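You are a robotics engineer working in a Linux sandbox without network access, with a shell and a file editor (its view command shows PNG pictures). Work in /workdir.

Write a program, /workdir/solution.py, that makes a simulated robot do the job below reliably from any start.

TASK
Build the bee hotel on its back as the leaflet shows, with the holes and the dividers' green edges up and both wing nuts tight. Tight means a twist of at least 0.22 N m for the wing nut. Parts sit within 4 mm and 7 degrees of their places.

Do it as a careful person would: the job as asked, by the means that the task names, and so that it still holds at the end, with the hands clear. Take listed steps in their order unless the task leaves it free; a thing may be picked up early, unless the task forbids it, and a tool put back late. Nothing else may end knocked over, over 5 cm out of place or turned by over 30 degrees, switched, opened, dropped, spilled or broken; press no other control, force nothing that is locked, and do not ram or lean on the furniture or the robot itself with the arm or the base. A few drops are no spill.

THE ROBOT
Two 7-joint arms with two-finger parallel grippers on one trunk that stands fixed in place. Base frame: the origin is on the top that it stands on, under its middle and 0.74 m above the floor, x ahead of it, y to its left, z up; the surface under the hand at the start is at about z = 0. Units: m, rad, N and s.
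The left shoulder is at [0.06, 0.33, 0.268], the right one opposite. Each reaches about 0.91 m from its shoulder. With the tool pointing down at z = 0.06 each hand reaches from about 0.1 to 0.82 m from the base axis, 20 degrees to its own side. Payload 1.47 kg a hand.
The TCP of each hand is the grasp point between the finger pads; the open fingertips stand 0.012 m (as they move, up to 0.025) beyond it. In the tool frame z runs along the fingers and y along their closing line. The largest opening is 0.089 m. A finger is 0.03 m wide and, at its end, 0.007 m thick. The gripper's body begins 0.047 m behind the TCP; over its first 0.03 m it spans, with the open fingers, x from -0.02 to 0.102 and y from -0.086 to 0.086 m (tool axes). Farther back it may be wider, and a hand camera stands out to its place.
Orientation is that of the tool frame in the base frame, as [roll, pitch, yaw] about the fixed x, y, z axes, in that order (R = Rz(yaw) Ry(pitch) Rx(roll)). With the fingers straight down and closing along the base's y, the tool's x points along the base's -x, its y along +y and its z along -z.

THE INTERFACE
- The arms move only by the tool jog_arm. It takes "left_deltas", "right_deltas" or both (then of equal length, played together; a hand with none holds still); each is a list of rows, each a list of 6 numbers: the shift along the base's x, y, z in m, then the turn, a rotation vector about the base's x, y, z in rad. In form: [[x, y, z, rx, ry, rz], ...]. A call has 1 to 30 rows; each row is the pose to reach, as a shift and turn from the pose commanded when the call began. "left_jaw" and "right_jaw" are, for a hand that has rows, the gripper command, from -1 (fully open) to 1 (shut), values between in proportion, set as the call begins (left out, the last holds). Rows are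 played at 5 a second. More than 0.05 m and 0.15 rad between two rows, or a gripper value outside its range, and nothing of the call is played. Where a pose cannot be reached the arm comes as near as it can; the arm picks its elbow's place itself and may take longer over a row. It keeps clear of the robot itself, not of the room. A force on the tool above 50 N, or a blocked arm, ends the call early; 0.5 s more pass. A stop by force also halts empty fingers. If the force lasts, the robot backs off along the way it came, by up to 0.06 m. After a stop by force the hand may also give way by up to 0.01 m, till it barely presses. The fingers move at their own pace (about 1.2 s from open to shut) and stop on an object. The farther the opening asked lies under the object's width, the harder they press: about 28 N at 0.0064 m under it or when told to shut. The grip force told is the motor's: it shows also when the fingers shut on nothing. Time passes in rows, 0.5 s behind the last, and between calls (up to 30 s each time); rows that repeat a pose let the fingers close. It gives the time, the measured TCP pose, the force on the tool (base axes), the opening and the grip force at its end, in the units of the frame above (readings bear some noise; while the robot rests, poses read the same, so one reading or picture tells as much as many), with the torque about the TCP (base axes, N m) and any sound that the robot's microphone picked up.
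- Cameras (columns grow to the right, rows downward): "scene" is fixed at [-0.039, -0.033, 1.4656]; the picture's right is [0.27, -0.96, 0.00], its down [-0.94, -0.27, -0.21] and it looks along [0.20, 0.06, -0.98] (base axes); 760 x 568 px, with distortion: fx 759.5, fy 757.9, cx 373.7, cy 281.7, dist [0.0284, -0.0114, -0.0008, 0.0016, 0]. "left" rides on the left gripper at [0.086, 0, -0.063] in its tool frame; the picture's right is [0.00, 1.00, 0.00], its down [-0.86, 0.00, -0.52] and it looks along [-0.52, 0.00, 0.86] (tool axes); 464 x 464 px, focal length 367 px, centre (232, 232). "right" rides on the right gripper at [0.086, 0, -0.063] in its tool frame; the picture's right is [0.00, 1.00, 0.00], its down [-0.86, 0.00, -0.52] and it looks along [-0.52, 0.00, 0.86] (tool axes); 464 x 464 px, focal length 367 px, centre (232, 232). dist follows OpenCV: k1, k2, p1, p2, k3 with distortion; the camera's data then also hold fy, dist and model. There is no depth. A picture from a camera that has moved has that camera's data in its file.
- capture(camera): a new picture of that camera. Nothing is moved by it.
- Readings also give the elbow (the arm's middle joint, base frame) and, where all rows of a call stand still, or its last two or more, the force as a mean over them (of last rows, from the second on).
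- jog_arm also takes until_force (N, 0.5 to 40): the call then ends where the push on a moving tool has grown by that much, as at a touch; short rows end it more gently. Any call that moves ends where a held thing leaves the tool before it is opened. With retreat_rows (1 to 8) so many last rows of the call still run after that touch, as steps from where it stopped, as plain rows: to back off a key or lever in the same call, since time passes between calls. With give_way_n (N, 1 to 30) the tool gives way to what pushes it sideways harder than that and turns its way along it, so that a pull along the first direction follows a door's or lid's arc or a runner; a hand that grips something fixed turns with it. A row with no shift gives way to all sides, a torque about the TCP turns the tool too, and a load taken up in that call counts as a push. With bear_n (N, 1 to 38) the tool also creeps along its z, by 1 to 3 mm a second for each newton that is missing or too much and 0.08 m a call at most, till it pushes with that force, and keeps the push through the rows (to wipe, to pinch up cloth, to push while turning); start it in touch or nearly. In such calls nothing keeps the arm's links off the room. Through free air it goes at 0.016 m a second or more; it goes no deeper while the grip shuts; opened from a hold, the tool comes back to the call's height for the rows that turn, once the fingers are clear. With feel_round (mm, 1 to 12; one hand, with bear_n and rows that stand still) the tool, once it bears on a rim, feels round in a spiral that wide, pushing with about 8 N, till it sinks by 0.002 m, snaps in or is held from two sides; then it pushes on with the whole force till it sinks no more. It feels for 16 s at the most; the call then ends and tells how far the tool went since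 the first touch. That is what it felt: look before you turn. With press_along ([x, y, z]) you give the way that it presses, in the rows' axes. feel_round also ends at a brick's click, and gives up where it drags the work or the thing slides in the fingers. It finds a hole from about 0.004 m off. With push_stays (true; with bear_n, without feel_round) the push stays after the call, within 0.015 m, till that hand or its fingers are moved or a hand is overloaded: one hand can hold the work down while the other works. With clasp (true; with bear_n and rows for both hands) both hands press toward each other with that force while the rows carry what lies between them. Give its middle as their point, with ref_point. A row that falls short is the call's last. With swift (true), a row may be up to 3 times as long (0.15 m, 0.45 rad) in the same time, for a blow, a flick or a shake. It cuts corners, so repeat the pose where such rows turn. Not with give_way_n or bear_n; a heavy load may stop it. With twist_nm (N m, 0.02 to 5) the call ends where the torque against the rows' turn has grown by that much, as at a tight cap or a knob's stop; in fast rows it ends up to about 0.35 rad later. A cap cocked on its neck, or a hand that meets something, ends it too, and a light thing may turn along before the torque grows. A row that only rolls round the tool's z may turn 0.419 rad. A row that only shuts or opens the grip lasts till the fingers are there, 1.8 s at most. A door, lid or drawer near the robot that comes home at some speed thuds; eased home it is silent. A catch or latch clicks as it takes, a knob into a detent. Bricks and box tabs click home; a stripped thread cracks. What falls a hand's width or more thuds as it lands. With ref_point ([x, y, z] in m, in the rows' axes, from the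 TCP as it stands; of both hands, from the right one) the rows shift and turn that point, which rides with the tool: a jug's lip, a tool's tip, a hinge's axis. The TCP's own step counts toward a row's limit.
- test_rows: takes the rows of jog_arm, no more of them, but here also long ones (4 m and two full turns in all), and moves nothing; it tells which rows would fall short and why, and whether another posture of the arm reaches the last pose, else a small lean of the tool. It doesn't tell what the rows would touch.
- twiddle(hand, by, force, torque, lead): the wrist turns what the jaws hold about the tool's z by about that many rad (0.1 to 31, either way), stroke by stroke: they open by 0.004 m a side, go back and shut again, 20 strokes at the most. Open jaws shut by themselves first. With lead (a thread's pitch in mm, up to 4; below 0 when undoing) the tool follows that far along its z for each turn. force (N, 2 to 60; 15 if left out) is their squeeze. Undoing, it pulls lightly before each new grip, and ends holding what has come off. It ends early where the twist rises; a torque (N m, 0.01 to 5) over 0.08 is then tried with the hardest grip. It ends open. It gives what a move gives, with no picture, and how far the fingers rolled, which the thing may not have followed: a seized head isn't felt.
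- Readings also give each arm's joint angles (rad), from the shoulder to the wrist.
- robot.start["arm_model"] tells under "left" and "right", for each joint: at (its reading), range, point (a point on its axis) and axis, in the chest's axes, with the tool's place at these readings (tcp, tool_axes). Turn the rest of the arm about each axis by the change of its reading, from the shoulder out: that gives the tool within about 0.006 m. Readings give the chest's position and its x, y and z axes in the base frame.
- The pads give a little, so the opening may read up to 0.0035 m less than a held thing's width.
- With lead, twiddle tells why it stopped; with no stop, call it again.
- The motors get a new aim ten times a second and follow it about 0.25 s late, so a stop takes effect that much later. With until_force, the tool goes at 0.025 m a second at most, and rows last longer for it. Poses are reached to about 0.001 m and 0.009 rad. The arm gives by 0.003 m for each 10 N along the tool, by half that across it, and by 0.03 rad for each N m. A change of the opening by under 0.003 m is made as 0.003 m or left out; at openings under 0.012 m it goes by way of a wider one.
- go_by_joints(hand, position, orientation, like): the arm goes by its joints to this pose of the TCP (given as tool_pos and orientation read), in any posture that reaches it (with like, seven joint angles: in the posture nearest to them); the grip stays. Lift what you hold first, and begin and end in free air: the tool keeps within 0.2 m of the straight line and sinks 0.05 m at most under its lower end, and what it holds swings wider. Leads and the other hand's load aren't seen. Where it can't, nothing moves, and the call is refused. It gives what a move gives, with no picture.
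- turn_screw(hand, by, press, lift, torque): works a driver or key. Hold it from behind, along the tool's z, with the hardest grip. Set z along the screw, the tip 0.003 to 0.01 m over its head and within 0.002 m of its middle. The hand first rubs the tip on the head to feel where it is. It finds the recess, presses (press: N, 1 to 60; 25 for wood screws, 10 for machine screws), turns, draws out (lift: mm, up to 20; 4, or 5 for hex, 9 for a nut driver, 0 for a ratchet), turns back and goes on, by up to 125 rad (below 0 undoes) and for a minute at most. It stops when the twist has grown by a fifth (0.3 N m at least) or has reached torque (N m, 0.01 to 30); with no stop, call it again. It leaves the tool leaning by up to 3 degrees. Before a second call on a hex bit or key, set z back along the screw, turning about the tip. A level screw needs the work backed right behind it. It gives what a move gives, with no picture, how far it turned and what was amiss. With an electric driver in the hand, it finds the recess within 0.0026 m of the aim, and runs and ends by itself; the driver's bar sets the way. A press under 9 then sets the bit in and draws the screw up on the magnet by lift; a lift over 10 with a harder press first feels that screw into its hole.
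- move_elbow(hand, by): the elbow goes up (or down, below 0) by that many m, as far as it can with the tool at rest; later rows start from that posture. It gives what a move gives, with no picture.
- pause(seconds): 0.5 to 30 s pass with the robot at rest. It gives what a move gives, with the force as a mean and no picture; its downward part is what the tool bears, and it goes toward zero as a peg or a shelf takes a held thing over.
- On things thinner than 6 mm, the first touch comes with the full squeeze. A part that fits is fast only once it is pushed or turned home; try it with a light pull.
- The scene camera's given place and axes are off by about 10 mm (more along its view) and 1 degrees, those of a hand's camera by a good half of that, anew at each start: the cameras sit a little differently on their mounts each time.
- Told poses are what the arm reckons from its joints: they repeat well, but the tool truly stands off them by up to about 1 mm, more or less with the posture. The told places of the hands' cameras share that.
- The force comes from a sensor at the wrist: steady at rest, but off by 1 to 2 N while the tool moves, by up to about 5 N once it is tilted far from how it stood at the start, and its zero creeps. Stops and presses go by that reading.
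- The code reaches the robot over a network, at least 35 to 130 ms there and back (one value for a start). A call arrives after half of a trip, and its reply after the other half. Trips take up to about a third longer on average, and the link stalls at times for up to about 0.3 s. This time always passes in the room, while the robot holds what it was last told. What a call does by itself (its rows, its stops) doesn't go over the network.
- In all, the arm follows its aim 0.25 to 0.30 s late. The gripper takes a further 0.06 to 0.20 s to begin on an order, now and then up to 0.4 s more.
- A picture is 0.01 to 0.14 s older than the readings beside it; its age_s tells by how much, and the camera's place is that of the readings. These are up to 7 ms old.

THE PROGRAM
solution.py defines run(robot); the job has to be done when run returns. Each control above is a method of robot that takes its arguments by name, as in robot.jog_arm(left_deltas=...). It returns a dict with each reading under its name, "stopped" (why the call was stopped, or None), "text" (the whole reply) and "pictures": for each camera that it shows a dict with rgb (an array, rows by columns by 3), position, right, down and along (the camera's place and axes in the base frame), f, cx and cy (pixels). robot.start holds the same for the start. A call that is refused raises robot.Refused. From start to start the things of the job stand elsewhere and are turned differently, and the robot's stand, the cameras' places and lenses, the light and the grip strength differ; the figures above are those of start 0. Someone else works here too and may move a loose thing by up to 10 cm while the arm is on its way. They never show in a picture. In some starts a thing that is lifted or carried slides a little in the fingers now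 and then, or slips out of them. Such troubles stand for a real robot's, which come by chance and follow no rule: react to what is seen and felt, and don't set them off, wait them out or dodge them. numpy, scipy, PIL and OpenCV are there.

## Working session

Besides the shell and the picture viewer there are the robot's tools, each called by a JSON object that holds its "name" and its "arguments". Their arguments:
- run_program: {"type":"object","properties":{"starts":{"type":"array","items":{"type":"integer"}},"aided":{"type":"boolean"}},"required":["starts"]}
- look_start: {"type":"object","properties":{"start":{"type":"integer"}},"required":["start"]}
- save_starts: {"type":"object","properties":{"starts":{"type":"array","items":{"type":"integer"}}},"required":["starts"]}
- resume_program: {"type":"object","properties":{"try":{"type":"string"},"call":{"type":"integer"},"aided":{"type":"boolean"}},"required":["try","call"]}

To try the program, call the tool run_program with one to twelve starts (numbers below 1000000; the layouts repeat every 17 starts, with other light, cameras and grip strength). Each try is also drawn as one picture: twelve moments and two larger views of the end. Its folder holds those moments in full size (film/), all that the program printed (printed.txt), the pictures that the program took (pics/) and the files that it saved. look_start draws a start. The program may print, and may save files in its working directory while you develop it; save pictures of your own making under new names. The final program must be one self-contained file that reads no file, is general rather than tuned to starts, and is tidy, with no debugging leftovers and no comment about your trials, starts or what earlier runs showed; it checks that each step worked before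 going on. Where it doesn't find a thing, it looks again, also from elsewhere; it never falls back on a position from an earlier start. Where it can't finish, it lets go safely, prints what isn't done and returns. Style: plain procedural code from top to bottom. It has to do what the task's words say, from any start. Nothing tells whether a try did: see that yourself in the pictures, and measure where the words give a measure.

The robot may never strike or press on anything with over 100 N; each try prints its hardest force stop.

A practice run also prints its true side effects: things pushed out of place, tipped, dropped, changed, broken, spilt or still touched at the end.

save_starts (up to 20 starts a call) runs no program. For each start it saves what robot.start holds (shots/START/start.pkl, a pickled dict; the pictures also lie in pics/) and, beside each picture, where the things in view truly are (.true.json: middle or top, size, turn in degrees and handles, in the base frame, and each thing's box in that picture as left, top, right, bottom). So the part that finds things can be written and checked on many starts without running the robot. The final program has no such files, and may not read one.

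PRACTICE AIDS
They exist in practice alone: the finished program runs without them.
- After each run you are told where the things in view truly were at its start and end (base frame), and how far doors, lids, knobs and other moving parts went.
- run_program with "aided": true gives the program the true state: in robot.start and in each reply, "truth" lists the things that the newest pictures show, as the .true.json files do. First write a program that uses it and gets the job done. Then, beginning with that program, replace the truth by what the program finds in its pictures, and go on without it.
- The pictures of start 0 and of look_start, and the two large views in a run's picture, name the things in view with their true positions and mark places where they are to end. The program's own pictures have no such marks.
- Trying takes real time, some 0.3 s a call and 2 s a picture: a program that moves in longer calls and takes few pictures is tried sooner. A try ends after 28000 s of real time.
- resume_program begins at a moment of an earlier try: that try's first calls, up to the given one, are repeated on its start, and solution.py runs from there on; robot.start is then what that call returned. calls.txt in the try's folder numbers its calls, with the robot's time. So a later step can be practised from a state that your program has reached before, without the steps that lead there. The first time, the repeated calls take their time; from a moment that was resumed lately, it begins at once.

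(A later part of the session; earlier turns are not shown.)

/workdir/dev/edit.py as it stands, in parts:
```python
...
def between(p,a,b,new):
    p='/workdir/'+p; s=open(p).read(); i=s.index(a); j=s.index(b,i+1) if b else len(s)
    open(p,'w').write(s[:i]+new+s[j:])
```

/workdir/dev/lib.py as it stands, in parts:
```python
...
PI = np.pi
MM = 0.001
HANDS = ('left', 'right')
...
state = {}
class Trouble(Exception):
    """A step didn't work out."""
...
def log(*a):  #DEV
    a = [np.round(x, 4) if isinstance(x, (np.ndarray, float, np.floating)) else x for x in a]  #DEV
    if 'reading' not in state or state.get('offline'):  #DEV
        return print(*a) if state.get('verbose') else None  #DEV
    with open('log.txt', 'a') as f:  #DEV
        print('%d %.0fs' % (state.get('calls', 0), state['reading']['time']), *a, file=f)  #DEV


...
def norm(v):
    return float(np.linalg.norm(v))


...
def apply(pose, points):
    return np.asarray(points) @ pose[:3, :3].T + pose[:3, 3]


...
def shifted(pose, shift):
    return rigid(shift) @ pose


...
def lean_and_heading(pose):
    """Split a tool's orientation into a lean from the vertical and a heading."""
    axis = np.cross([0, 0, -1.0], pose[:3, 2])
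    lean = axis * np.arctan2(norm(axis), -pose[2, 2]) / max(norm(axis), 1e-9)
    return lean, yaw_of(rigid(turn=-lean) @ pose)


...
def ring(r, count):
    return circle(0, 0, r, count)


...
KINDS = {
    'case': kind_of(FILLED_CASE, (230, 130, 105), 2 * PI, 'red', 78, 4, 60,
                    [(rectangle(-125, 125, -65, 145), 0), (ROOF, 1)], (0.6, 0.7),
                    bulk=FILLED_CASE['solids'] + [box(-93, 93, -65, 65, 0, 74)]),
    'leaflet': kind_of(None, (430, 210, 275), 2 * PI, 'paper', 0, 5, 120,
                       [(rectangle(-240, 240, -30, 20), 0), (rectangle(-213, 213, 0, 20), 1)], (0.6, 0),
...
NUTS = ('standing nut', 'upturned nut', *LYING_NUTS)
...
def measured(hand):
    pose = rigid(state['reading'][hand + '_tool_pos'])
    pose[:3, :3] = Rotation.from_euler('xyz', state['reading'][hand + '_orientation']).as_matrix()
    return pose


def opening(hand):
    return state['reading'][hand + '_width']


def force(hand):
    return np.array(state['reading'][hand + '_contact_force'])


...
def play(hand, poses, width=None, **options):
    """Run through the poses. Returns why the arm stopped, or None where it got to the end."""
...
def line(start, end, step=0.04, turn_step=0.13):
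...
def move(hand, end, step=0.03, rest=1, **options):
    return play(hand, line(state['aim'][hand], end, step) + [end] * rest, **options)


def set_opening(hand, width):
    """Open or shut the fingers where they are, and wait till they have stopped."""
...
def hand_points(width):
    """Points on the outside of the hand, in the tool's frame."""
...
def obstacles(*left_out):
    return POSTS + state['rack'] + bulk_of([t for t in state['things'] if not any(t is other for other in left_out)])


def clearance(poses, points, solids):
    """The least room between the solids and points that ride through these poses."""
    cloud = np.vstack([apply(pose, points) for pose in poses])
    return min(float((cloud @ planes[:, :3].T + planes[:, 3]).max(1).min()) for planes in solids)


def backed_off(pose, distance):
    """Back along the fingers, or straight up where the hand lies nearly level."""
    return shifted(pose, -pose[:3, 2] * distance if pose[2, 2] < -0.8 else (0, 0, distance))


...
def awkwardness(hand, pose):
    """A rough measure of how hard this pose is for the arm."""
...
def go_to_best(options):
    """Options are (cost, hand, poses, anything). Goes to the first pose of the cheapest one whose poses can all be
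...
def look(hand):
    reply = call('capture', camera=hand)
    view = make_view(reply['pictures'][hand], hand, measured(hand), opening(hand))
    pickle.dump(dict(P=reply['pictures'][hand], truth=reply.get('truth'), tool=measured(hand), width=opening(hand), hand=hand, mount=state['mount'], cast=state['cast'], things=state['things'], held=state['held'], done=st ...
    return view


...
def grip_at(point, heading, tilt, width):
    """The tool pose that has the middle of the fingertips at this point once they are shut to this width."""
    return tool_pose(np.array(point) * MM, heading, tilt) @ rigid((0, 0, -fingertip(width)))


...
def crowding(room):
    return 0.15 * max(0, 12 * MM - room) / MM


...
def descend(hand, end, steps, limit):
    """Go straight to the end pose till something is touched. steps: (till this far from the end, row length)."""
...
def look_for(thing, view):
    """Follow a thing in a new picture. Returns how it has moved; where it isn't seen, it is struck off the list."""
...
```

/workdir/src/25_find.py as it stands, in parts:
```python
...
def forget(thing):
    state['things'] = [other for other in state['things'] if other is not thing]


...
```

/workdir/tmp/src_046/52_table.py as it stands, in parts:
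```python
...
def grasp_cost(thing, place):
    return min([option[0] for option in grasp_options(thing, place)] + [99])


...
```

```bash
cd /workdir; ls runs/047_start94 | head -40; awk '$1>=438' runs/047_start94/log.txt | cut -c1-190 | head -90; cat dev/tools.py
```

```text
calls.txt
film
film.png
log.txt
pics
printed.txt
solution.py
state062.pk
state089.pk
state1046.pk
state1049.pk
state111.pk
state1147.pk
state1150.pk
state1248.pk
state1251.pk
state133.pk
state155.pk
state181.pk
state203.pk
state228.pk
state250.pk
state275.pk
state300.pk
state309.pk
state438.pk
state541.pk
state544.pk
state642.pk
state645.pk
state743.pk
state746.pk
state844.pk
state847.pk
state945.pk
state948.pk
v005_right.pkl
v008_right.pkl
v011_right.pkl
v014_right.pkl
438 682s    case 0.673 [-0.724  -0.2273] -0.7332 TRUE [-0.1  0.2  0.5] yaw -0.3 tilt 0
438 682s checkpoint 11
438 682s TROUBLE the nut on both wings cannot be reached
438 682s checkpoint 11
444 688s      seen lying nut 0.8023 0.8857 [ 0.5243 -0.1112] -2.9355
444 688s      seen lying nut 0.6179 0.2125 [ 0.2419 -0.1087] 0.7027
444 688s      seen nut on both wings 0.8356 1.0 [ 0.5236 -0.1115] -2.939
444 688s      seen nut on its left wing 0.7781 0.5571 [ 0.5237 -0.1126] -2.9846
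444 688s      seen nut on its left wing 0.6112 0.2 [ 0.2458 -0.1053] 0.7616
444 688s      seen nut on its right wing 0.7781 0.9 [ 0.5239 -0.111 ] -2.9649
444 688s      seen nut on its right wing 0.6112 0.176 [ 0.2372 -0.1133] 0.6258
447 692s      seen lying nut 0.9021 0.9 [ 0.5222 -0.1096] -2.9328
447 692s      seen lying nut 0.6578 0.3971 [ 0.3518 -0.1373] 1.7664
447 692s      seen nut on both wings 0.8711 1.0 [ 0.5228 -0.1111] -2.9291
447 692s      seen nut on both wings 0.6613 0.2767 [ 0.3611 -0.1392] 2.0848
447 692s      seen nut on its left wing 0.8771 0.7571 [ 0.523  -0.1093] -2.8102
447 692s      seen nut on its left wing 0.6621 0.3966 [ 0.3608 -0.1336] 1.7215
447 692s      seen nut on its right wing 0.8771 0.5857 [ 0.5224 -0.1104] -2.9758
447 692s      seen nut on its right wing 0.6621 0.5053 [ 0.3529 -0.1393] 1.6172
453 703s      seen lying nut 0.6733 0.3831 [-0.0612 -0.3586] 1.2662
453 703s      seen lying nut 0.6564 0.167 [-0.0515 -0.4166] 1.7998
453 703s      seen nut on both wings 0.6878 0.1429 [-0.0489 -0.4171] 1.6637
453 703s      seen nut on both wings 0.6847 0.1185 [-0.0595 -0.3723] 1.5263
453 703s      seen nut on its left wing 0.6566 0.3855 [-0.0555 -0.3703] 1.1872
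453 703s      seen nut on its left wing 0.6494 0.3485 [-0.0648 -0.4056] 1.9807
453 703s      seen nut on its right wing 0.6566 0.2 [-0.0496 -0.3727] 1.225
453 703s      seen nut on its right wing 0.6494 0.2464 [-0.0565 -0.4105] 1.9023
456 705s      seen lying nut 0.6753 0.5176 [ 0.5246 -0.1134] -2.7551
456 705s      seen nut on both wings 0.7178 0.9366 [ 0.5239 -0.1124] -2.9138
456 705s      seen nut on its left wing 0.6752 0.7636 [ 0.5222 -0.1166] 3.1376
456 705s      seen nut on its right wing 0.6752 0.5619 [ 0.5245 -0.1165] -2.7713
459 708s      seen lying nut 0.8433 1.0 [ 0.5237 -0.1113] -2.9331
459 708s      seen nut on both wings 0.8642 1.0 [ 0.5239 -0.1117] -2.9318
459 708s      seen nut on its left wing 0.8162 1.0 [ 0.524  -0.1116] -2.9051
459 708s      seen nut on its right wing 0.8162 0.8571 [ 0.5236 -0.1119] -2.9597
462 710s      seen nut on both wings 0.615 0.1682 [-0.0487 -0.1063] 1.6875
462 710s      seen nut on both wings 0.6129 0.1666 [-0.0489 -0.125 ] 1.4299
462 710s      seen nut on both wings 0.6094 0.1222 [-0.0529 -0.1569] 1.291
462 710s      seen nut on both wings 0.6091 0.1418 [-0.0565 -0.2185] 1.5163
462 710s      seen nut on both wings 0.6072 0.1095 [-0.0577 -0.2492] 1.575
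462 710s      seen nut on both wings 0.6054 0.1874 [-0.049 -0.191] 1.3993
462 710s      seen nut on both wings 0.6019 0.1429 [-0.0492 -0.2732] 1.4925
467 718s      seen lying nut 0.6552 0.2904 [-0.064   0.4092] -1.4502
467 718s      seen nut on both wings 0.6813 0.7571 [-0.0569  0.3989] -1.5849
467 718s      seen nut on its left wing 0.6475 0.251 [-0.0714  0.4061] -1.1673
467 718s      seen nut on its right wing 0.6475 0.3602 [-0.0629  0.4088] -1.1401
473 723s      seen lying nut 0.9188 1.0 [ 0.5241 -0.1101] -2.9321
473 723s      seen lying nut 0.6216 0.4103 [ 0.3537 -0.1344] 1.6976
473 723s      seen nut on both wings 0.8876 1.0 [ 0.5242 -0.1114] -2.935
473 723s      seen nut on both wings 0.6177 0.3559 [ 0.3599 -0.1356] 2.2436
473 723s      seen nut on its left wing 0.9003 0.7286 [ 0.5245 -0.1105] -2.8353
473 723s      seen nut on its left wing 0.6373 0.4251 [ 0.3613 -0.1295] 1.6886
473 723s      seen nut on its right wing 0.9003 0.7714 [ 0.5234 -0.1103] -3.0574
473 723s      seen nut on its right wing 0.6373 0.4877 [ 0.3552 -0.135 ] 1.5083
476 725s      seen nut on both wings 0.6005 0.1709 [-0.0545  0.2313] 1.3133
476 725s      seen nut on both wings 0.6003 0.7714 [-0.0573  0.1156] -1.5767
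481 736s      seen lying nut 0.6334 0.2981 [ 0.4422 -0.1347] -1.3104
481 736s      seen lying nut 0.6233 0.05 [-0.0506 -0.0914] 2.0085
481 736s      seen nut on both wings 0.6553 0.0705 [-0.0585 -0.0843] 1.8953
481 736s      seen nut on both wings 0.6404 0.2109 [ 0.4359 -0.1313] -1.4163
481 736s      seen nut on its left wing 0.6622 0.3011 [ 0.4371 -0.1312] -1.4029
481 736s      seen nut on its left wing 0.6048 0.05 [-0.0527 -0.0919] 2.0182
481 736s      seen nut on its right wing 0.6622 0.127 [ 0.4352 -0.1301] -1.1958
481 736s      seen nut on its right wing 0.6048 0.0167 [-0.0589 -0.0851] 2.1753
487 744s      seen lying nut 0.6441 0.1235 [-0.0537 -0.4145] 1.833
487 744s      seen nut on both wings 0.6763 0.1246 [-0.0535 -0.4112] 1.7887
487 744s      seen nut on both wings 0.6021 0.4697 [-0.0592 -0.3539] -1.6482
487 744s      seen nut on its left wing 0.6377 0.2228 [-0.0672 -0.4104] 1.9192
487 744s      seen nut on its right wing 0.6377 0.1862 [-0.0579 -0.4092] 1.9436
493 749s      seen lying nut 0.6867 0.6517 [ 0.5219 -0.1133] 3.0706
493 749s      seen nut on both wings 0.7183 0.8354 [ 0.5243 -0.113 ] -2.9051
493 749s      seen nut on its left wing 0.688 0.6609 [ 0.5236 -0.1169] 3.1204
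493 749s      seen nut on its right wing 0.688 0.4365 [ 0.5222 -0.1142] -2.9595
496 753s      seen lying nut 0.6312 0.6143 [ 0.5228 -0.1135] -2.8967
496 753s      seen nut on both wings 0.684 1.0 [ 0.5234 -0.1125] -2.9211
496 753s      seen nut on its left wing 0.6297 0.6504 [ 0.5218 -0.1153] -3.0502
496 753s      seen nut on its right wing 0.6297 0.6114 [ 0.5245 -0.1156] -2.7765
500 761s      seen lying nut 0.9185 0.7714 [ 0.5209 -0.1087] -2.9281
500 761s      seen nut on both wings 0.8759 1.0 [ 0.5232 -0.111 ] -2.9221
500 761s      seen nut on both wings 0.6852 0.7941 [ 0.3924 -0.1417] 2.7121
500 761s      seen nut on its left wing 0.9071 0.8571 [ 0.5219 -0.1084] -2.7526
500 761s      seen nut on its right wing 0.9071 0.591 [ 0.5217 -0.1104] -2.9532
512 782s      seen lying nut 0.6378 0.1414 [-0.0547  0.4123] 1.3331
512 782s      seen nut on both wings 0.6725 0.1308 [-0.0541  0.4108] 1.3681
512 782s      seen nut on its left wing 0.6264 0.1714 [-0.059   0.4038] 1.1788
512 782s      seen nut on its right wing 0.6264 0.4016 [-0.0682  0.4083] 1.2348
521 790s      seen lying nut 0.8477 0.7439 [ 0.5247 -0.1086] -2.7239
521 790s      seen nut on both wings 0.7928 1.0 [ 0.5238 -0.1107] -2.9315
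521 790s      seen nut on its left wing 0.8433 0.6689 [ 0.5232 -0.1081] -2.8292
521 790s      seen nut on its right wing 0.8433 0.7073 [ 0.5237 -0.1084] -2.9872
# parametrised shapes for fitting the dimensions
from lib import *
import glob,pickle
def loadv(f):
    d=pickle.load(open(f,'rb')); v=make_view(d['P'],d['hand'],d['tool'],d['width']); v['truth']=d.get('truth'); v['file']=f; v['rgb']=d['P']['rgb']; return v
def truth(views,name):
    out=[]
    for v in views:
        for t in v['truth'] or []:
            if t['name']==name and not any(norm(np.subtract(k['centre'],t['centre']))<0.02 for k in out): out.append(t)
    return out
def case_truth(views):
    t=truth(views,'hotel case')[0]
    return flat(*t['centre'][:2],np.radians(t['yaw']))@rigid((0,-0.031,0))
def fixed_shape(fn,d,d0,spacing=3.0):
    solids,lines=fn(d); l0=np.array(fn(d0)[1],float); P=[];T=[]
    for (a,b),(a0,b0) in zip(np.array(lines,float),l0):
        n=max(1,int(norm(b0-a0)/spacing)); P.append(a+np.outer((np.arange(n)+.5)/n,b-a)); T.append(np.tile((b-a)/norm(b-a),(n,1)))
    return dict(solids=solids,points=np.vstack(P)*MM,tangents=np.vstack(T))
def draw(view,items,sc=2,blockers=()):
    im=cv2.resize(np.ascontiguousarray(view['rgb'][:,:,::-1]),None,fx=sc,fy=sc,interpolation=cv2.INTER_CUBIC)
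    for shape,pose in items:
        pts=apply(pose,shape['points']); k=in_sight(view,pts,placed(shape['solids'],pose)+list(blockers))
        for u in project(view,pts[k]): cv2.circle(im,tuple(np.round(((u+.5)*sc-.5)*16).astype(int)),14,(255,0,255),-1,cv2.LINE_AA,4)
    return im

import os
def runviews(r,pat='*'): return [loadv(f) for f in sorted(glob.glob(r+f'/v*_{pat}.pkl'))]
RUNS=sorted(glob.glob('/workdir/runs/00[67]_*'))
def setup(r):
    f=r+'/mount.pk'
    state['mount']={h:CAMERA for h in HANDS}
    if not os.path.exists(f):
        cs={}
        for h in HANDS:
            vs=runviews(r,h+'_calib'); cs[h]=calibrate_camera(vs,case_truth(vs))
        pickle.dump((state['mount'],cs),open(f,'wb'))
    state['mount'],cs=pickle.load(open(f,'rb')); return cs
def ortho(v,pose,ur,vr,s=6,grid=10,gamma=1):
    u=np.arange(ur[0]*s,ur[1]*s)/s; w=np.arange(vr[1]*s,vr[0]*s,-1)/s
    X=np.stack(np.broadcast_arrays(u[None,:],w[:,None],0.),-1)*MM
    uv=project(v,apply(pose,X)).astype(np.float32)
    im=cv2.remap(np.ascontiguousarray(v['rgb'][:,:,::-1]),uv[...,0],uv[...,1],cv2.INTER_CUBIC)
    ov=im.copy()
    for g in range(int(np.ceil(ur[0]/grid))*grid,ur[1],grid):
        x=int((g-ur[0])*s); cv2.line(ov,(x,0),(x,im.shape[0]),(255,0,255),1)
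        for i in (im,ov): cv2.putText(i,str(g),(x+1,12),0,0.4,(0,255,255),1)
    for g in range(int(np.ceil(vr[0]/grid))*grid,vr[1],grid):
        y=int((vr[1]-g)*s); cv2.line(ov,(0,y),(im.shape[1],y),(255,0,255),1)
        for i in (im,ov): cv2.putText(i,str(g),(1,y-1),0,0.4,(0,255,255),1)
    return cv2.addWeighted(im,0.65,ov,0.35,0)
def tile(ims,cols,name='/workdir/tmp/a.png'):
    h=max(i.shape[0] for i in ims);w=max(i.shape[1] for i in ims)
    ims=[cv2.copyMakeBorder(i,0,h-i.shape[0],0,w-i.shape[1],0) for i in ims]
    while len(ims)%cols: ims.append(ims[0]*0)
    cv2.imwrite(name,np.vstack([np.hstack(ims[i:i+cols]) for i in range(0,len(ims),cols)]))
def tpose(t,z=0): return flat(*t['centre'][:2],np.radians(t['yaw']),z)
def central(v,name):
    ts=truth([v],name); return min(ts,key=lambda t:norm(project(v,np.array(t['centre']))-232))
state['mount']={h:CAMERA for h in HANDS}
def loads(run,n):
    f=glob.glob(f'/workdir/runs/{run}*/v{int(n):03d}_*.pkl')[0]; d=pickle.load(open(f,'rb'))
    state.update(mount=d['mount'],cast=d['cast'],things=d['things'],held=d['held'],offline=True,truth=d.get('truth'),done=d.get('done',[]),rack=[],mishaps=[])
    v=loadv(f); return v
def show(run,ns,cols=3,sc=1.1,name='/workdir/tmp/a.png'):
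    ims=[]
    for n in ns:
        v=loads(run,n); items=[(KINDS[t['kind']]['shape'],t['pose']) for t in state['things'] if KINDS[t['kind']]['shape']]
        if state['held']: items.append((KINDS[state['held']['kind']]['shape'],v['tool']@state['held']['grip']))
        im=np.ascontiguousarray(draw(v,items,sc)[::-1,::-1]); cv2.putText(im,str(n),(5,20),0,0.6,(0,255,255),2); ims.append(im)
    tile(ims,cols,name)
if __name__=='__main__':
    import sys
    show(sys.argv[1],sys.argv[4:],int(sys.argv[2]),float(sys.argv[3]))
```

```bash
cd /workdir/dev; awk '$1>=521' ../runs/047_start94/log.txt | grep -v " seen " | cut -c1-190 | head -30; ls ../runs/047_start94 | grep "^v5[2-4]"; python3 tools.py 047_start94 3 1.0 532 541 547; cat ../src/40_plan.py | sed -n '1,130p'
```

```text
528 808s    NOTE straighten right False [1.272, 0.288, -2.477, 1.976, 0.18, 1.393, -0.168]
531 815s drag nut on both wings right 4.648 (np.float64(-0.030000000000000027), np.float64(-0.0519615242270663), 0)
534 824s    stop: stopped in row 30 (right hand): the force on the tool changed by as much as was asked; the commanded pose now 
535 828s    fell short [0.0005 0.0007 0.0149] [ 0. -0. -0.] [0.138, 0.339, 0.223, 2.269, -0.138, 0.546, 2.035]
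535 828s    dragged [-30.3019 -52.1982 -12.5586] [-0.9  0.6  0.4]
539 837s pick nut on both wings right cost 3.2456 at [ 0.4933 -0.1634] lean 0.3 [-0.209, 0.164, 0.433, 2.246, 0.335, 0.773, -1.817]
541 839s    NOTE not recognised, share there 0.0875
541 839s TROUBLE the nut on both wings is not where it was
541 839s checkpoint 11
544 844s TROUBLE the standing nut cannot be reached
544 844s checkpoint 11
633 992s drag standing nut right 1.4078 (np.float64(-0.030000000000000027), np.float64(-0.0519615242270663), 0)
637 1003s    dragged [ 0.618   0.2448 -4.0586] [-1.4 -0.1  0.5]
640 1007s pick standing nut right cost 0.025 at [ 0.4905 -0.1861] lean 0.0 [-0.044, 0.126, 0.368, 2.265, -0.061, 0.757, -0.454]
642 1009s    NOTE not recognised, share there 0.0895
642 1009s TROUBLE the standing nut is not where it was
642 1009s checkpoint 11
645 1014s TROUBLE the standing nut cannot be reached
645 1014s checkpoint 11
734 1162s drag standing nut right 1.4092 (np.float64(-0.030000000000000027), np.float64(-0.0519615242270663), 0)
738 1173s    dragged [ 0.322   0.3246 -4.2586] [-1.3  0.1  0.7]
741 1177s pick standing nut right cost 0.026 at [ 0.4909 -0.1859] lean 0.0 [-0.026, 0.126, 0.351, 2.264, -0.059, 0.761, -0.464]
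743 1178s    NOTE not recognised, share there 0.1239
743 1178s TROUBLE the standing nut is not where it was
743 1178s checkpoint 11
746 1184s TROUBLE the standing nut cannot be reached
746 1184s checkpoint 11
835 1332s drag standing nut right 1.4032 (np.float64(-0.051961524227066326), np.float64(-0.02999999999999998), 0)
839 1343s    dragged [ 0.7429 -0.0603 -3.9586] [-1.2  0.3  0.6]
842 1347s pick standing nut right cost 0.0206 at [ 0.4687 -0.1639] lean 0.0 [0.038, 0.084, 0.349, 2.314, -0.04, 0.747, -0.424]
v521_left.pkl
v525_left.pkl
v532_right.pkl
v541_right.pkl
v547_right.pkl
# ---------------------------------------------------------------- keeping clear

def lattice(xs, ys, zs):
    return np.stack(np.meshgrid(xs, ys, zs), -1).reshape(-1, 3) * MM


def hand_points(width):
    """Points on the outside of the hand, in the tool's frame."""
    half, tip = width / 2 / MM, fingertip(width) / MM
    parts = [lattice(np.linspace(20, 102, 8), np.linspace(-28, 28, 5), [-47]), lattice([102], [-28, 0, 28], [-65, -85, -105]),
             lattice([-20, 20], np.linspace(-50, 50, 7), [-47]), lattice([-40, 40], [-55, 0, 55], [-77, -110, -150])]
    for s in (1, -1):
        parts += [lattice(np.linspace(-15.5, 15.5, 4), [s * half, s * (half + 8)], [tip, tip - 11]),
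                  lattice(np.linspace(-17.5, 17.5, 4), s * (half + np.array([10, 20])), [tip - 22]),
                  lattice(np.linspace(-17.5, 17.5, 4), [s * (half + 36)], np.linspace(tip - 34, -75, 5)),
                  lattice(np.linspace(-17.5, 17.5, 5), [s * (1.2 * half + 33)], [-47, -60, -75])]
    parts += [np.array([(x, y, z) for x, y in ring(r, 10)]) * MM for r, z in ((48, -190), (70, -240), (70, -290))]
    return np.vstack(parts)


def held_points(hand):
    held = state['held']
    return apply(held['grip'], KINDS[held['kind']]['hull']) if held and held['hand'] == hand else np.zeros((0, 3))


def obstacles(*left_out):
    return POSTS + state['rack'] + bulk_of([t for t in state['things'] if not any(t is other for other in left_out)])


def clearance(poses, points, solids):
    """The least room between the solids and points that ride through these poses."""
    cloud = np.vstack([apply(pose, points) for pose in poses])
    return min(float((cloud @ planes[:, :3].T + planes[:, 3]).max(1).min()) for planes in solids)


def backed_off(pose, distance):
    """Back along the fingers, or straight up where the hand lies nearly level."""
    return shifted(pose, -pose[:3, 2] * distance if pose[2, 2] < -0.8 else (0, 0, distance))


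def within_reach(hand, pose):
    """The pose, moved clear of the trunk and of both arms' shoulders and near enough to keep the elbow bent."""
    height = apply(pose, (0, 0, -0.247))[2] - SHOULDER[hand][2]
    for centre, least, most in ((SHOULDER[OTHER[hand]], 0.27, np.inf), (np.zeros(3), 0.17, np.inf),
                                (SHOULDER[hand], 0.27, 0.065 + np.sqrt(0.63 ** 2 - height ** 2))):
        wrist = (apply(pose, (0, 0, -0.247)) - centre) * (1, 1, 0)
        pose = shifted(pose, wrist * (np.clip(norm(wrist), least, most) / norm(wrist) - 1))
    return pose


def ways_to(hand, goal, lowest):
    """Poses that lead to the goal: straight, then higher and higher, then with the hand turning at a free spot."""
    start, roll = state['aim'][hand], present_roll(hand)
    for height in [z for z in (0, 0.2, 0.27, 0.33) if z >= lowest]:
        first, last = [within_reach(hand, backed_off(pose, height - pose[2, 3])) if pose[2, 3] < height else pose
                       for pose in (start, goal)]
        yield [first] + swing(hand, first, last, roll) + [goal]
    rolls = np.clip([roll, wrist_roll(hand, last)], -2.8, 2.8)
    for x, y in ((0.36, 0.1), (0.4, 0.3), (0.34, -0.1)):
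        spot = (x, y * SIDE[hand], 0.33)
        before, after = [tool_pose(spot, azimuth(hand, spot) + turn) for turn in rolls]
        yield ([first] + swing(hand, first, before, roll) + swing(hand, before, after, rolls[0])
               + swing(hand, after, last, rolls[1]) + [goal])


def route(hand, goal, lowest=0):
    """A way to the goal on which the hand and its load touch nothing, or None."""
    start, solids = state['aim'][hand], obstacles()
    points = np.vstack([hand_points(opening(hand)), held_points(hand)])
    at_ends = min(clearance([start], points, solids), clearance([goal], points, solids))
    best, best_room = None, min(0.012, at_ends) - 2 * MM
    for way in ways_to(hand, goal, lowest):
        poses = [start]
        for pose in way:
            if not np.allclose(pose, poses[-1], atol=1e-6):
                poses += line(poses[-1], pose, 0.049, 0.148)
        room = clearance([start] + [pose for a, b in zip(poses, poses[1:]) for pose in line(a, b, 0.02)], points, solids)
        if room > best_room:
            best, best_room = poses[1:] + [goal], room + 2 * MM
        if room >= min(0.03, at_ends) - 2 * MM:
            break
    return best


def wrist_bend(hand, pose):
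    """The angle between the fingers and the forearm, roughly. A nearly straight wrist may flip over."""
    fingers, wrist = pose[:3, 2], apply(pose, (0, 0, -0.247)) - SHOULDER[hand]
    outward = np.cross(fingers, np.cross(wrist * (1, 1, 0), fingers))
    reach = wrist - 0.076 * outward / max(norm(outward), 1e-9)
    span = np.clip(norm(reach), 0.15, 0.64)
    at_wrist = np.arccos((span ** 2 + 0.351 ** 2 - 0.298 ** 2) / (2 * span * 0.351))
    slope = np.arctan2(reach[2], norm(reach[:2])) - at_wrist - 0.22
    forearm = np.r_[reach[:2] / norm(reach[:2]) * np.cos(slope), np.sin(slope)]
    return np.arccos(forearm @ fingers) * np.sign(forearm @ outward)


def awkwardness(hand, pose):
    """A rough measure of how hard this pose is for the arm."""
    wrist, roll = apply(pose, (0, 0, -0.247)), abs(wrist_roll(hand, pose))
    own, other = radius(hand, wrist), radius(OTHER[hand], wrist)
    return (25 * max(0, 0.235 - own) + 50 * max(0, 0.19 - min(own, other)) + 12 * max(0, own - 0.6)
            + 30 * max(0, own - 0.66) + 0.1 * roll ** 2 + 2 * max(0, roll - 2.3)
            + 7 * max(0, 0.42 - wrist_bend(hand, pose)))


def parking(hand):
    return tool_pose((0.25, 0.70 * SIDE[hand], 0.33), 1.1 * SIDE[hand])


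def park(hand):
    """Take the arm out of the other's way, beside the table."""
    spot = parking(hand)
    if norm((state['aim'][hand] - spot)[:3, 3]) > 0.03:
        rise(hand)
        poses = route(hand, spot)
        if not (poses and in_reach(hand, poses) and not play(hand, poses)) and not by_joints(hand, spot):
            raise Trouble('the %s arm cannot get out of the way' % hand)


def rise(hand):
    if state['aim'][hand][2, 3] < 0.25:
        move(hand, within_reach(hand, backed_off(state['aim'][hand], 0.27 - state['aim'][hand][2, 3])), rest=0)


def straighten(hand):
    """Bring the arm into an easy posture high over its own side of the table."""
    ready = tool_pose((0.34, 0.25 * SIDE[hand], 0.36), 0)
    if norm((state['aim'][hand] - ready)[:3, 3]) > 0.01:
        rise(hand)
        if state['aim'][hand][0, 3] > 0.38 and radius(hand, state['aim'][hand][:3, 3]) > 0.38:
```

View /workdir/tmp/a.png

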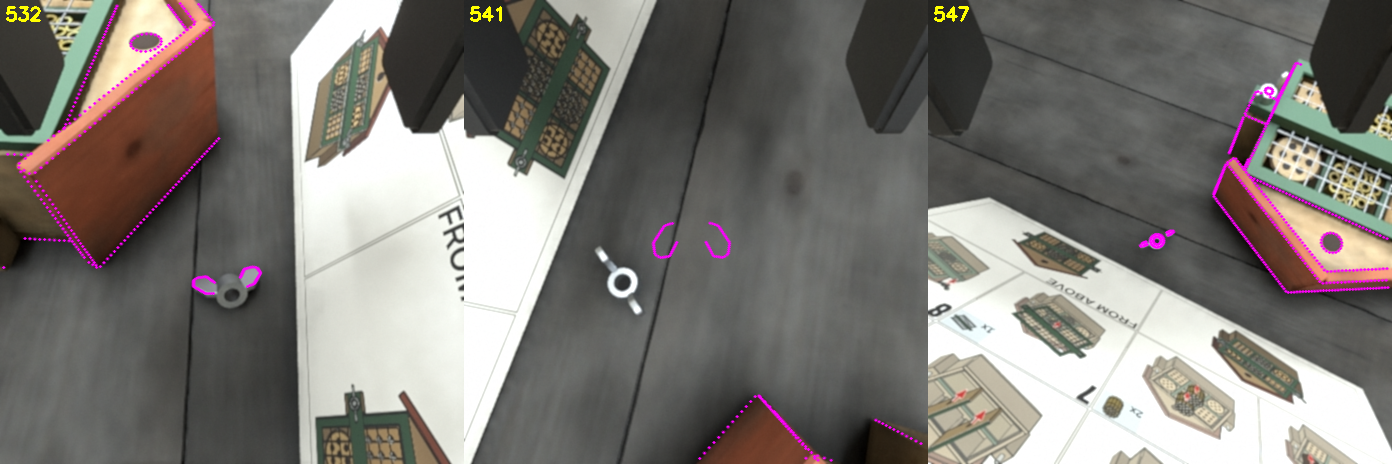

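```bash
cd /workdir/dev; cat edit.py; cat ../src/30_motion.py; sed -n '130,277p' ../src/40_plan.py
```

```text
def sub(p,*pairs):
    p='/workdir/'+p; s=open(p).read()
    for a,b in pairs:
        assert a in s,(p,a)
        s=s.replace(a,b)
    open(p,'w').write(s)
def between(p,a,b,new):
    p='/workdir/'+p; s=open(p).read(); i=s.index(a); j=s.index(b,i+1) if b else len(s)
    open(p,'w').write(s[:i]+new+s[j:])
# ---------------------------------------------------------------- moving

def call(name, **arguments):
    state['calls'] = state.get('calls', 0) + 1  #DEV
    try:
        reply = getattr(state['robot'], name)(**arguments)
    except state['robot'].Refused as refusal:
        log('   refused', name, str(refusal)[:150])  #DEV
        raise Refusal(str(refusal))
    if 'left_tool_pos' in reply:
        state['reading'] = reply
    if reply.get('truth'):  #DEV
        state['truth'] = reply['truth']  #DEV
    if reply.get('stopped'):  #DEV
        log('   stop:', reply['stopped'][:110])  #DEV
    return reply


def measured(hand):
    pose = rigid(state['reading'][hand + '_tool_pos'])
    pose[:3, :3] = Rotation.from_euler('xyz', state['reading'][hand + '_orientation']).as_matrix()
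    return pose


def opening(hand):
    return state['reading'][hand + '_width']


def force(hand):
    return np.array(state['reading'][hand + '_contact_force'])


def jaw_for(width):
    return float(np.clip(1 - 2 * width / FULL_OPENING, -1, 1))


def rows_for(hand, poses):
    """Absolute poses as rows: shifts and turns from the commanded pose."""
    start = state['aim'][hand]
    rows, before = [], np.zeros(3)
    for pose in poses:
        turn = turn_of(pose @ inverse(start))
        if norm(turn) > 1e-6:
            other = turn * (1 - 2 * PI / norm(turn))
            turn = min((turn, other), key=lambda t: norm(t - before))
        before = turn
        rows.append([float(v) for v in np.r_[pose[:3, 3] - start[:3, 3], turn]])
    return rows


def play(hand, poses, width=None, **options):
    """Run through the poses. Returns why the arm stopped, or None where it got to the end."""
    while poses:
        turns = np.cumsum([norm(turn_of(b @ inverse(a)))
                           for a, b in zip([state['aim'][hand]] + poses[:29], poses[:30])])
        count = max(1, int(np.sum(turns < 3.2)))
        part, poses = poses[:count], poses[count:]
        arguments = dict(options, **{hand + '_deltas': rows_for(hand, part)})
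        if width is not None:
            arguments[hand + '_jaw'] = jaw_for(width)
        stopped = call('jog_arm', **arguments)['stopped']
        miss = inverse(part[-1]) @ measured(hand)
        if not stopped and (norm(miss[:3, 3]) > 0.012 or norm(turn_of(miss)) > 0.06):
            stopped = 'fell short'
            log('   fell short', miss[:3, 3], turn_of(miss), state['reading'][hand + '_joint angles'])  #DEV
        if stopped or 'bear_n' in options or 'give_way_n' in options:
            state['aim'][hand] = measured(hand)
        else:
            state['aim'][hand] = part[-1]
        if stopped:
            return stopped
    return None


def line(start, end, step=0.04, turn_step=0.13):
    shift, turn = end[:3, 3] - start[:3, 3], turn_of(end @ inverse(start))
    count = int(max(1, np.ceil(norm(shift) / step), np.ceil(norm(turn) / turn_step)))
    poses = []
    for share in np.arange(1, count + 1) / count:
        pose = rigid(turn=turn * share) @ start
        pose[:3, 3] = start[:3, 3] + shift * share
        poses.append(pose)
    return poses


def move(hand, end, step=0.03, rest=1, **options):
    return play(hand, line(state['aim'][hand], end, step) + [end] * rest, **options)


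def set_opening(hand, width):
    """Open or shut the fingers where they are, and wait till they have stopped."""
    for _ in range(3):
        before = opening(hand)
        play(hand, [state['aim'][hand]], width=width)
        if abs(opening(hand) - before) < 0.5 * MM or abs(opening(hand) - width) < 1 * MM:
            break
    return opening(hand)


def wrist_roll(hand, pose):
    """How far the last joint stands from its middle at this pose, roughly."""
    return wrap(lean_and_heading(pose)[1] - azimuth(hand, apply(pose, (0, 0, -0.247))))


def swing(hand, start, end, roll):
    """Poses from start to end that pass outside the arm's column and don't wind the wrist up."""
    (lean0, heading0), (lean1, heading1) = lean_and_heading(start), lean_and_heading(end)
    wrists = [apply(pose, (0, 0, -0.247)) for pose in (start, end)]
    wanted = wrist_roll(hand, end) - roll + azimuth(hand, wrists[1]) - azimuth(hand, wrists[0])
    turn = wanted + wrap(heading1 - heading0 - wanted)
    nearest = min(0.3, radius(hand, start[:3, 3]), radius(hand, end[:3, 3]))
    count = int(max(1, np.ceil(norm(end[:3, 3] - start[:3, 3]) / 0.04),
                    np.ceil(np.hypot(turn, norm(lean1 - lean0)) / 0.13)))
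    poses = [start]
    for share in np.arange(1, count + 1) / count:
        position = start[:3, 3] * (1 - share) + end[:3, 3] * share
        centre = SHOULDER[hand][:2]
        position[:2] = centre + (position[:2] - centre) * max(1, nearest / radius(hand, position))
        pose = rigid(position, lean0 * (1 - share) + lean1 * share) @ tool_pose((0, 0, 0), heading0 + turn * share)
        poses += line(poses[-1], pose, 0.048, 0.145)
    return poses[1:]


def present_roll(hand):
    joint = SIDE[hand] * state['reading'][hand + '_joint angles'][6]
    return joint + wrap(wrist_roll(hand, state['aim'][hand]) - joint)


def in_reach(hand, poses):
    """Ask the robot whether the arm can follow these poses from where it stands."""
    picked = sorted(set(np.linspace(0, len(poses) - 1, min(len(poses), 28)).round().astype(int)))
    rows = rows_for(hand, poses)
    try:
        reply = call('test_rows', **{hand + '_deltas': [rows[i] for i in picked]})
    except Refusal:
        return False
    if 'fall short' in reply['text']:  #DEV
        log('   test:', poses[-1][:3, 3], reply['text'][reply['text'].find('('):][:130])  #DEV
    return 'fall short' not in reply['text']


def by_joints(hand, pose):
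    """Go to a pose high in free air, in an easy posture."""
    like = [-SIDE[hand] * azimuth(hand, pose[:3, 3]), -0.2, 0, 1.9, 0, 1.4, SIDE[hand] * wrist_roll(hand, pose)]
    angles = Rotation.from_matrix(pose[:3, :3]).as_euler('xyz')
    try:
        stopped = call('go_by_joints', hand=hand, position=[float(v) for v in pose[:3, 3]],
                       orientation=[float(v) for v in angles], like=[float(v) for v in like])['stopped']
    except Refusal:
        return False
    state['aim'][hand] = measured(hand) if stopped else pose
    return not stopped


        if state['aim'][hand][0, 3] > 0.38 and radius(hand, state['aim'][hand][:3, 3]) > 0.38:
            move(hand, shifted(state['aim'][hand], (0.36 - state['aim'][hand][0, 3], 0, 0.04)), rest=0)
        by_joints(hand, ready)


def twisted(hand):
    """Whether the arm has worked itself into a bad posture; with a load it has to be very bad."""
    joints = state['reading'][hand + '_joint angles']
    if state['held'] or joints[1] < -1.3:
        return joints[1] < -1.3
    return abs(joints[0]) > 2.2 or max(abs(joints[2]), abs(joints[4])) > 1.7 or joints[5] < 0


def go_to_best(options):
    """Options are (cost, hand, poses, anything). Goes to the first pose of the cheapest one whose poses can all be
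    reached, and returns that option; None where there is none."""
    options = sorted(options, key=lambda option: option[0])
    for second_round in (False, True):
        for option in options[:28 if second_round else 14]:
            _, hand, stations, _ = option
            park(OTHER[hand])
            if second_round and abs(state['reading'][OTHER[hand] + '_joint angles'][2]) > 0.3:
                by_joints(OTHER[hand], parking(OTHER[hand]))
            if second_round or twisted(hand):
                log('   NOTE straighten', hand, second_round, state['reading'][hand + '_joint angles'])  #DEV
                straighten(hand)
            poses = route(hand, stations[0], 0.27 if second_round else 0)
            onward = [pose for a, b in zip(stations, stations[1:]) for pose in line(a, b)]
            if poses is None:  #DEV
                log('   no route', hand, stations[0][:3, 3])  #DEV
            if poses and in_reach(hand, poses + onward):
                stopped = play(hand, poses)
                if not stopped:
                    return option
                check_hold()
    return None


def check_hold():
    held = state['held']
    if held and opening(held['hand']) < held['width'] - 4 * MM:
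        state.update({'held': None, 'last seen': measured(held['hand'])[:3, 3]})
        raise Trouble('the %s has slipped out of the fingers' % held['kind'])


# ---------------------------------------------------------------- looking

def look(hand):
    reply = call('capture', camera=hand)
    view = make_view(reply['pictures'][hand], hand, measured(hand), opening(hand))
    pickle.dump(dict(P=reply['pictures'][hand], truth=reply.get('truth'), tool=measured(hand), width=opening(hand), hand=hand, mount=state['mount'], cast=state['cast'], things=state['things'], held=state['held'], done=state['done']), open('v%03d_%s.pkl' % (state['calls'], hand), 'wb'))  #DEV
    return view


def facing(point, distance, heading, tilt):
    """The tool pose from which the camera looks at a point."""
    pose = tool_pose((0, 0, 0), heading, tilt)
    return shifted(pose, np.asarray(point) - apply(pose @ CAMERA, (0, 0, distance)))


def views_from(hand, poses):
    """Pictures from those of the poses that can be reached."""
    park(OTHER[hand])
    for pose in poses:
        way = route(hand, pose)
        if way and in_reach(hand, way) and not play(hand, way, width=FULL_OPENING):
            yield look(hand)


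def survey_poses(hand, places):
    return [tool_pose((x, y * SIDE[hand], z), heading * SIDE[hand], tilt) for x, y, z, heading, tilt in places]


FIRST_LOOKS = [(0.36, 0.42, 0.38, 0.2, 0.15), (0.46, 0.36, 0.38, 0, 0.45), (0.45, 0.08, 0.38, -0.2, 0.45),
               (0.34, 0.12, 0.38, -0.3, 0.1)]
MORE_LOOKS = [(0.2, 0.02, 0.33, -1.4, 0.35), (0.3, 0.2, 0.3, -0.9, 0.2), (0.26, 0.5, 0.33, 0.9, 0.2),
              (0.45, 0.5, 0.35, 1.2, 0.4), (0.55, 0.36, 0.38, 0, 0.6), (0.42, 0.2, 0.35, 1.3, 0.3),
              (0.36, -0.05, 0.36, -2.2, 0.3)]


def note_all(views, names):
    for group in (['case'], ['guard', 'long divider'], ('short divider',) + INSERTS, FALLEN_INSERTS,
                  FLAT_DIVIDERS, NUTS):
        for view in views:
            note(view, [name for name in group if name in names])


def check_camera(hand, guess):
    """Look at the case from all sides to find the camera's true place. Returns the case's pose."""
    middle = apply(guess, (0, 0.016, 0.073))
    poses = [facing(middle, distance, azimuth(hand, middle) + turn, tilt) for distance, turn, tilt in
             ((0.27, -2, 0), (0.26, -0.7, 0.5), (0.27, 0, 0), (0.38, 0.7, 0.1), (0.27, 2, 0))]
    return calibrate_camera(list(views_from(hand, poses[::-SIDE[hand]])), guess)


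def take_stock():
    """Look over the table with both hands, check each camera on the case, and list what is there."""
    for hand in sorted(HANDS, key=lambda hand: -abs(measured(hand)[1, 3])):
        if not by_joints(hand, parking(hand)):
            park(hand)
    unchecked = list(HANDS)
    for places in (FIRST_LOOKS, MORE_LOOKS, FIRST_LOOKS + MORE_LOOKS):
        views = []
        for hand in ('right', 'left'):
            own = list(views_from(hand, survey_poses(hand, places)))
            if hand not in state['cast']:
                state['cast'][hand] = np.median([colour / colour.mean() for colour in map(table_colour, own)], 0)
            views += own
        note_leaflet(views)
        found = [match for view in views for match in matches(view, 'case', None, 0, 0)]
        try:
            if not found:
                raise Trouble('the case is nowhere to be seen')
            state['things'] = things('leaflet') + [{'kind': 'case', 'pose': max(found, key=lambda match: match[0])[1]}]
            while unchecked:
                things('case')[0]['pose'] = check_camera(unchecked[0], things('case')[0]['pose'])
                unchecked.pop(0)
            break
        except Trouble as trouble:
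            log('   trouble', trouble)  #DEV
            reason = trouble
    else:
        raise reason
    note_leaflet(views)
    note_all(views, ('guard', 'lying nut') + DIVIDERS + INSERTS)
    state['rack'] = [placed([box(-48, 48, -20, 20, -6, 18)], thing['pose'])[0] for thing in things(*DIVIDERS)]
    log('stock', [(t['kind'], np.round(t['pose'][:2, 3], 3).tolist()) for t in state['things']])  #DEV


def search_for(names, wanted):
    """Look for things of these kinds: where one was seen last till enough are known, and elsewhere till one is."""
    near, rounds = state['last seen'], []
    first = min(HANDS, key=lambda hand: abs(state['aim'][hand][1, 3] if near is None else near[1] - SHOULDER[hand][1]))
    if near is not None:
        spot = (near[0], near[1], 0.04)
        rounds = [(wanted, first, [facing(spot, 0.36, azimuth(first, spot) + turn, tilt)
                                   for turn, tilt in ((0, 0.3), (1.5, 0.1), (-1.5, 0.1))])]
    for places in (FIRST_LOOKS, MORE_LOOKS):
        rounds += [(1, hand, survey_poses(hand, places)) for hand in (first, OTHER[first])]
    for enough, hand, poses in rounds:
        for pose in poses:
            if len(at_hand(*names)) < enough:
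                note_all(list(views_from(hand, [pose])), names + (INSERTS if names[0] in INSERTS else ()))
    state['last seen'] = None
    if not things(*names):
        raise Lost('no %s is to be seen' % names[0])
```

```bash
cd /workdir/dev; cp -r ../src ../tmp/src_047; cat > e.py <<'EOF'
from edit import *
between('src/52_table.py','def drag_clear','def fetch','''def dragging_holds(thing):
    """(opening, tool pose): the fingers on both sides of a nut, whichever way round; else shut, on the thing's top."""
    if thing['kind'] in NUTS:
        return [(min(50, 32 + 38 * abs(np.sin(heading))) * MM,
                 thing['pose'] @ grip_at((0, 0, 2 + 15 * abs(tilt)), heading, tilt, 16 * MM))
                for heading in np.arange(12) * PI / 6 for tilt in (0, 0.3, -0.3)]
    top = apply(thing['pose'], (0, 0, KINDS[thing['kind']]['height'])) / MM
    return [(0, grip_at(top, heading, 0, 0)) for heading in np.arange(8) * PI / 4]


def dragging_options(thing, place):
    hull, start, solids, options = KINDS[thing['kind']]['hull'], thing['pose'], obstacles(thing), []
    holds = [(gap, pose) for gap, pose in dragging_holds(thing)
             if clearance(line(backed_off(pose, 0.1), pose, 0.012), hand_points(gap), solids) > 2 * MM]
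    apart = [solid for solid in solids if clearance([start], hull, [solid]) > -2 * MM]
    for shift in [(x, y, 0) for distance in (0.03, 0.06, 0.1) for x, y in ring(distance, 12)]:
        if clearance(line(start, shifted(start, shift), 0.01), hull, apart) > -2 * MM:
            thing['pose'] = shifted(start, shift)
            cost = grasp_cost(thing, place) + 10 * norm(shift)
            for gap, pose in holds if cost < 99 else ():
                end = shifted(pose, shift)
                way = [pose] + line(pose, end, 0.02) + line(end, backed_off(end, 0.1), 0.02)
                room = clearance(way, hand_points(gap), solids)
                if room > 2 * MM:
                    effort = cost + crowding(room) + 20 * gap + 2 * norm(lean_and_heading(pose)[0])
                    options += [(effort + awkwardness(hand, pose), hand, [backed_off(pose, 0.1), pose, end], (gap, shift))
                                for hand in HANDS]
    thing['pose'] = start
    return options


def drag_clear(thing, place):
    """Draw a thing that is too hemmed in for any of its grips over the table, to where there is room."""
    option = go_to_best(dragging_options(thing, place))
    if option is None:
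        raise Trouble('the %s cannot be drawn clear' % thing['kind'])
    _, hand, (_, pose, _), (gap, shift) = option
    log('drag', thing['kind'], hand, option[0], gap, np.array(shift))  #DEV
    state['last seen'], before = thing['pose'][:3, 3] + shift, thing['pose']
    look_for(thing, look(hand))
    pose = shifted(pose, (thing['pose'] - before)[:3, 3])
    set_opening(hand, gap)
    touched = descend(hand, shifted(pose, (0, 0, 0 if gap else -4 * MM)), [(0.03, 0.005), (0, 0.002)], 4)
    holding = not touched and set_opening(hand, 0) > 2 * MM if gap else bool(touched)
    if holding:
        push = {'until_force': 10} if gap else {'bear_n': 5}
        play(hand, line(state['aim'][hand], shifted(state['aim'][hand], shift), 0.004), **push)
        forget(thing)
        state['things'].append({'kind': thing['kind'], 'pose': shifted(thing['pose'], shift)})
    log('   dragged', holding, opening(hand), (measured(hand) - pose)[:3, 3] / MM, force(hand))  #DEV
    set_opening(hand, gap)
    move(hand, backed_off(state['aim'][hand], 0.1), step=0.02)
    if not holding:
        raise Trouble('the fingers found no hold on the %s' % thing['kind'])


''')
EOF
python3 e.py; cd ..; python3 dev/build.py runs/047_start94/state438.pk; cat src/90_run.py; grep -n "def at_hand" -A6 src/*.py; grep -n "def note" -A32 src/25_find.py
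```

```text
# ---------------------------------------------------------------- the job

def cell(x, y, yaw=0.0):
    return flat(x * MM, y * MM, yaw, FLOOR)


STEPS = [('long divider', [cell(0, 0)]),
         ('short divider', [cell(-28, 0, PI / 2), cell(28, 0, PI / 2)]),
         ('block', [cell(-56, 28), cell(56, -28)]),
         ('log', [cell(-56, -28), cell(56, 28)]),
         ('cane bundle', [cell(0, 28), cell(0, -28)]),
         ('guard', [flat(0, 0, 0, 76 * MM)]),
         ('standing nut', [flat(STUD_X, 0, 0, STUD_TOP), flat(-STUD_X, 0, 0, STUD_TOP)])]


def free_places(places):
    return [place for place in places if not any(np.allclose(place, taken) for _, taken in state['done'])]


def begin(robot):
    state.update(robot=robot, reading=robot.start, things=[], rack=[], done=[], held=None, cast={},
                 mount={hand: CAMERA for hand in HANDS})
    state['aim'] = {hand: measured(hand) for hand in HANDS}


def checkpoint():  #DEV
    pickle.dump({k: v for k, v in state.items() if k not in ('robot', 'reading')}, open('state%03d.pk' % state['calls'], 'wb'))  #DEV
    log('checkpoint', len(state['done']))  #DEV


def fit_next(name, places):
    """Fit one part, starting over after each mishap."""
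    state.update({'tried': [], 'misses': 0, 'last seen': None, 'started': None, 'mishaps': []})
    if 'RESUME' in globals() and RESUME.get('last seen') is not None: state['last seen'] = RESUME.pop('last seen'); free_hands()  #DEV
    while True:
        try:
            state['done'].append((name, fit_nut(places) if name in NUTS else fit_part(name, places)))
            return
        except Trouble as trouble:
            log('TROUBLE', trouble)  #DEV
            checkpoint()  #DEV
            free_hands()
            state['mishaps'].append(str(trouble))
            if isinstance(trouble, Lost) or state['mishaps'].count(str(trouble)) > 7 or len(state['mishaps']) > 18:
                raise


def run(robot):
    begin(robot)
    try:
        if 'RESUME' in globals(): state.update(RESUME); globals().update(take_stock=lambda: None)  #DEV
        take_stock()
        checkpoint()  #DEV
        for name, places in STEPS:
            while free_places(places):
                fit_next(name, free_places(places))
                checkpoint()  #DEV
    except Trouble as trouble:
        missing = [name.replace('standing', 'wing') for name, places in STEPS for _ in free_places(places)]
        print('Not finished: %s. Still to be fitted: %s.' % (trouble, ', '.join(missing)))
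        return  #DEV
    except Exception:  #DEV
        print(traceback.format_exc())  #DEV
    for hand in HANDS:
        try:
            park(hand)
        except Trouble as trouble:
            print('Not parked: %s.' % trouble)
src/25_find.py:115:def at_hand(*names):
src/25_find.py-116-    return [thing for thing in things(*names) if thing.get('blocked', 0) < 3]
src/25_find.py-117-
src/25_find.py-118-
src/25_find.py-119-def bulk_of(some):
src/25_find.py-120-    return [solid for thing in some for solid in placed(KINDS[thing['kind']]['bulk'], thing['pose'])]
src/25_find.py-121-
163:def note(view, names, near=None, reach=0.13):
164-    """Enter what the picture shows in the list of loose things. Returns the things that were seen."""
165-    seen = []
166-    found = [match for name in names for match in recognise(view, name, near, reach)]
167-    found.sort(key=lambda match: -match[0] - 0.04 * (match[1] == 'lying nut') - (match[1] in INSERTS))
168-    for _, name, pose in found:
169-        same = [thing for thing in things(*next((family for family in FAMILIES if name in family), [name]))
170-                if name in ('case', 'guard', 'long divider') or norm((thing['pose'] - pose)[:2, 3]) < 0.025]
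171-        if not same:
172-            same = [{'kind': name, 'pose': pose}]
173-            state['things'] += same
174-        if not any(thing is same[0] for thing in seen):
175-            same[0].update(kind=name, pose=nearest_turn(pose, same[0]['pose'], KINDS[name]['period']))
176-            seen.append(same[0])
177-    return seen
178-
179-
180:def note_leaflet(views):
181-    """The leaflet leans away from the robot; take the lower edge above which most paper is seen."""
182-    sheet = np.array([(x, 0.587 * s, 0.81 * s) for x in np.linspace(-0.2, 0.2, 21) for s in np.linspace(0.02, 0.3, 10)])
183-    beside = np.array([(x, 0.587 * s, 0.81 * s) for x in (-0.24, -0.23, 0.23, 0.24) for s in np.linspace(0.02, 0.3, 20)])
184-    papers = [channel(view, 'paper') for view in views]
185-
186-    def paper_at(points):
187-        values = [sample(paper, project(view, points)[None])[0][in_sight(view, points)] for view, paper in zip(views, papers)]
188-        return np.concatenate(values + [[0]]).mean()
189-
190-    poses = [pose for view in views for _, pose in matches(view, 'leaflet', np.array([0.55, 0]), 0.35, 0)
191-             if abs(wrap(yaw_of(pose) + PI / 2)) < 0.6]
192-    scores = [paper_at(apply(pose, sheet)) - paper_at(apply(pose, beside)) for pose in poses]
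193-    log('   leaflet', max(scores + [0]))  #DEV
194-    if poses and max(scores) > 0.2:
195-        state['things'] = [thing for thing in state['things'] if thing['kind'] != 'leaflet']
196-        state['things'].append({'kind': 'leaflet', 'pose': poses[int(np.argmax(scores))]})
197-
198-
```

{"name": "resume_program", "arguments": {"try": "047_start94", "call": 438, "aided": true}}

```text
start 94: the program ran to its end; ended at 1078 s after 258 calls; force stops 0; side effects: none; picture: runs/048_start94/film.png
truly, at the start (base frame, m): hotel case middle [0.421, 0.014, 0.053], turned -93.0 degrees; long divider middle [0.318, 0.25, 0.039], turned -90.0 degrees; short divider middle [0.242, 0.25, 0.039], turned -90.0 degrees; short divider middle [0.28, 0.25, 0.039], turned -90.0 degrees; drilled block middle [0.319, -0.267, 0.033], turned -126.0 degrees; drilled block middle [0.223, 0.084, 0.033], turned 139.0 degrees; drilled log middle [0.274, -0.378, 0.033], turned 72.0 degrees; cane bundle middle [0.186, -0.048, 0.033], turned -102.0 degrees; cane bundle middle [0.555, -0.381, 0.033], turned 120.0 degrees; mesh guard middle [0.547, 0.3, 0.01], turned -135.0 degrees; wing nut middle [0.351, -0.178, 0.008], turned 179.0 degrees; wing nut middle [0.462, -0.154, 0.008], turned -176.0 degrees; leaflet middle [0.657, -0.116, 0.133], turned -94.0 degrees
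truly, at the end (base frame, m): hotel case middle [0.42, 0.015, 0.053], turned -94.0 degrees; long divider middle [0.389, 0.017, 0.041], turned -94.0 degrees; short divider middle [0.387, -0.011, 0.041], turned 176.0 degrees; short divider middle [0.392, 0.045, 0.041], turned -4.0 degrees; drilled block middle [0.421, 0.072, 0.041], turned -94.0 degrees; drilled block middle [0.358, -0.036, 0.041], turned 86.0 degrees; drilled log middle [0.413, -0.041, 0.041], turned 92.0 degrees; drilled log middle [0.364, 0.074, 0.041], turned 146.0 degrees; cane bundle middle [0.361, 0.019, 0.041], turned -102.0 degrees; cane bundle middle [0.417, 0.015, 0.041], turned 153.0 degrees; mesh guard middle [0.39, 0.016, 0.086], turned 86.0 degrees; wing nut middle [0.382, -0.087, 0.106], turned 149.0 degrees; wing nut middle [0.396, 0.121, 0.106], turned 62.0 degrees
```

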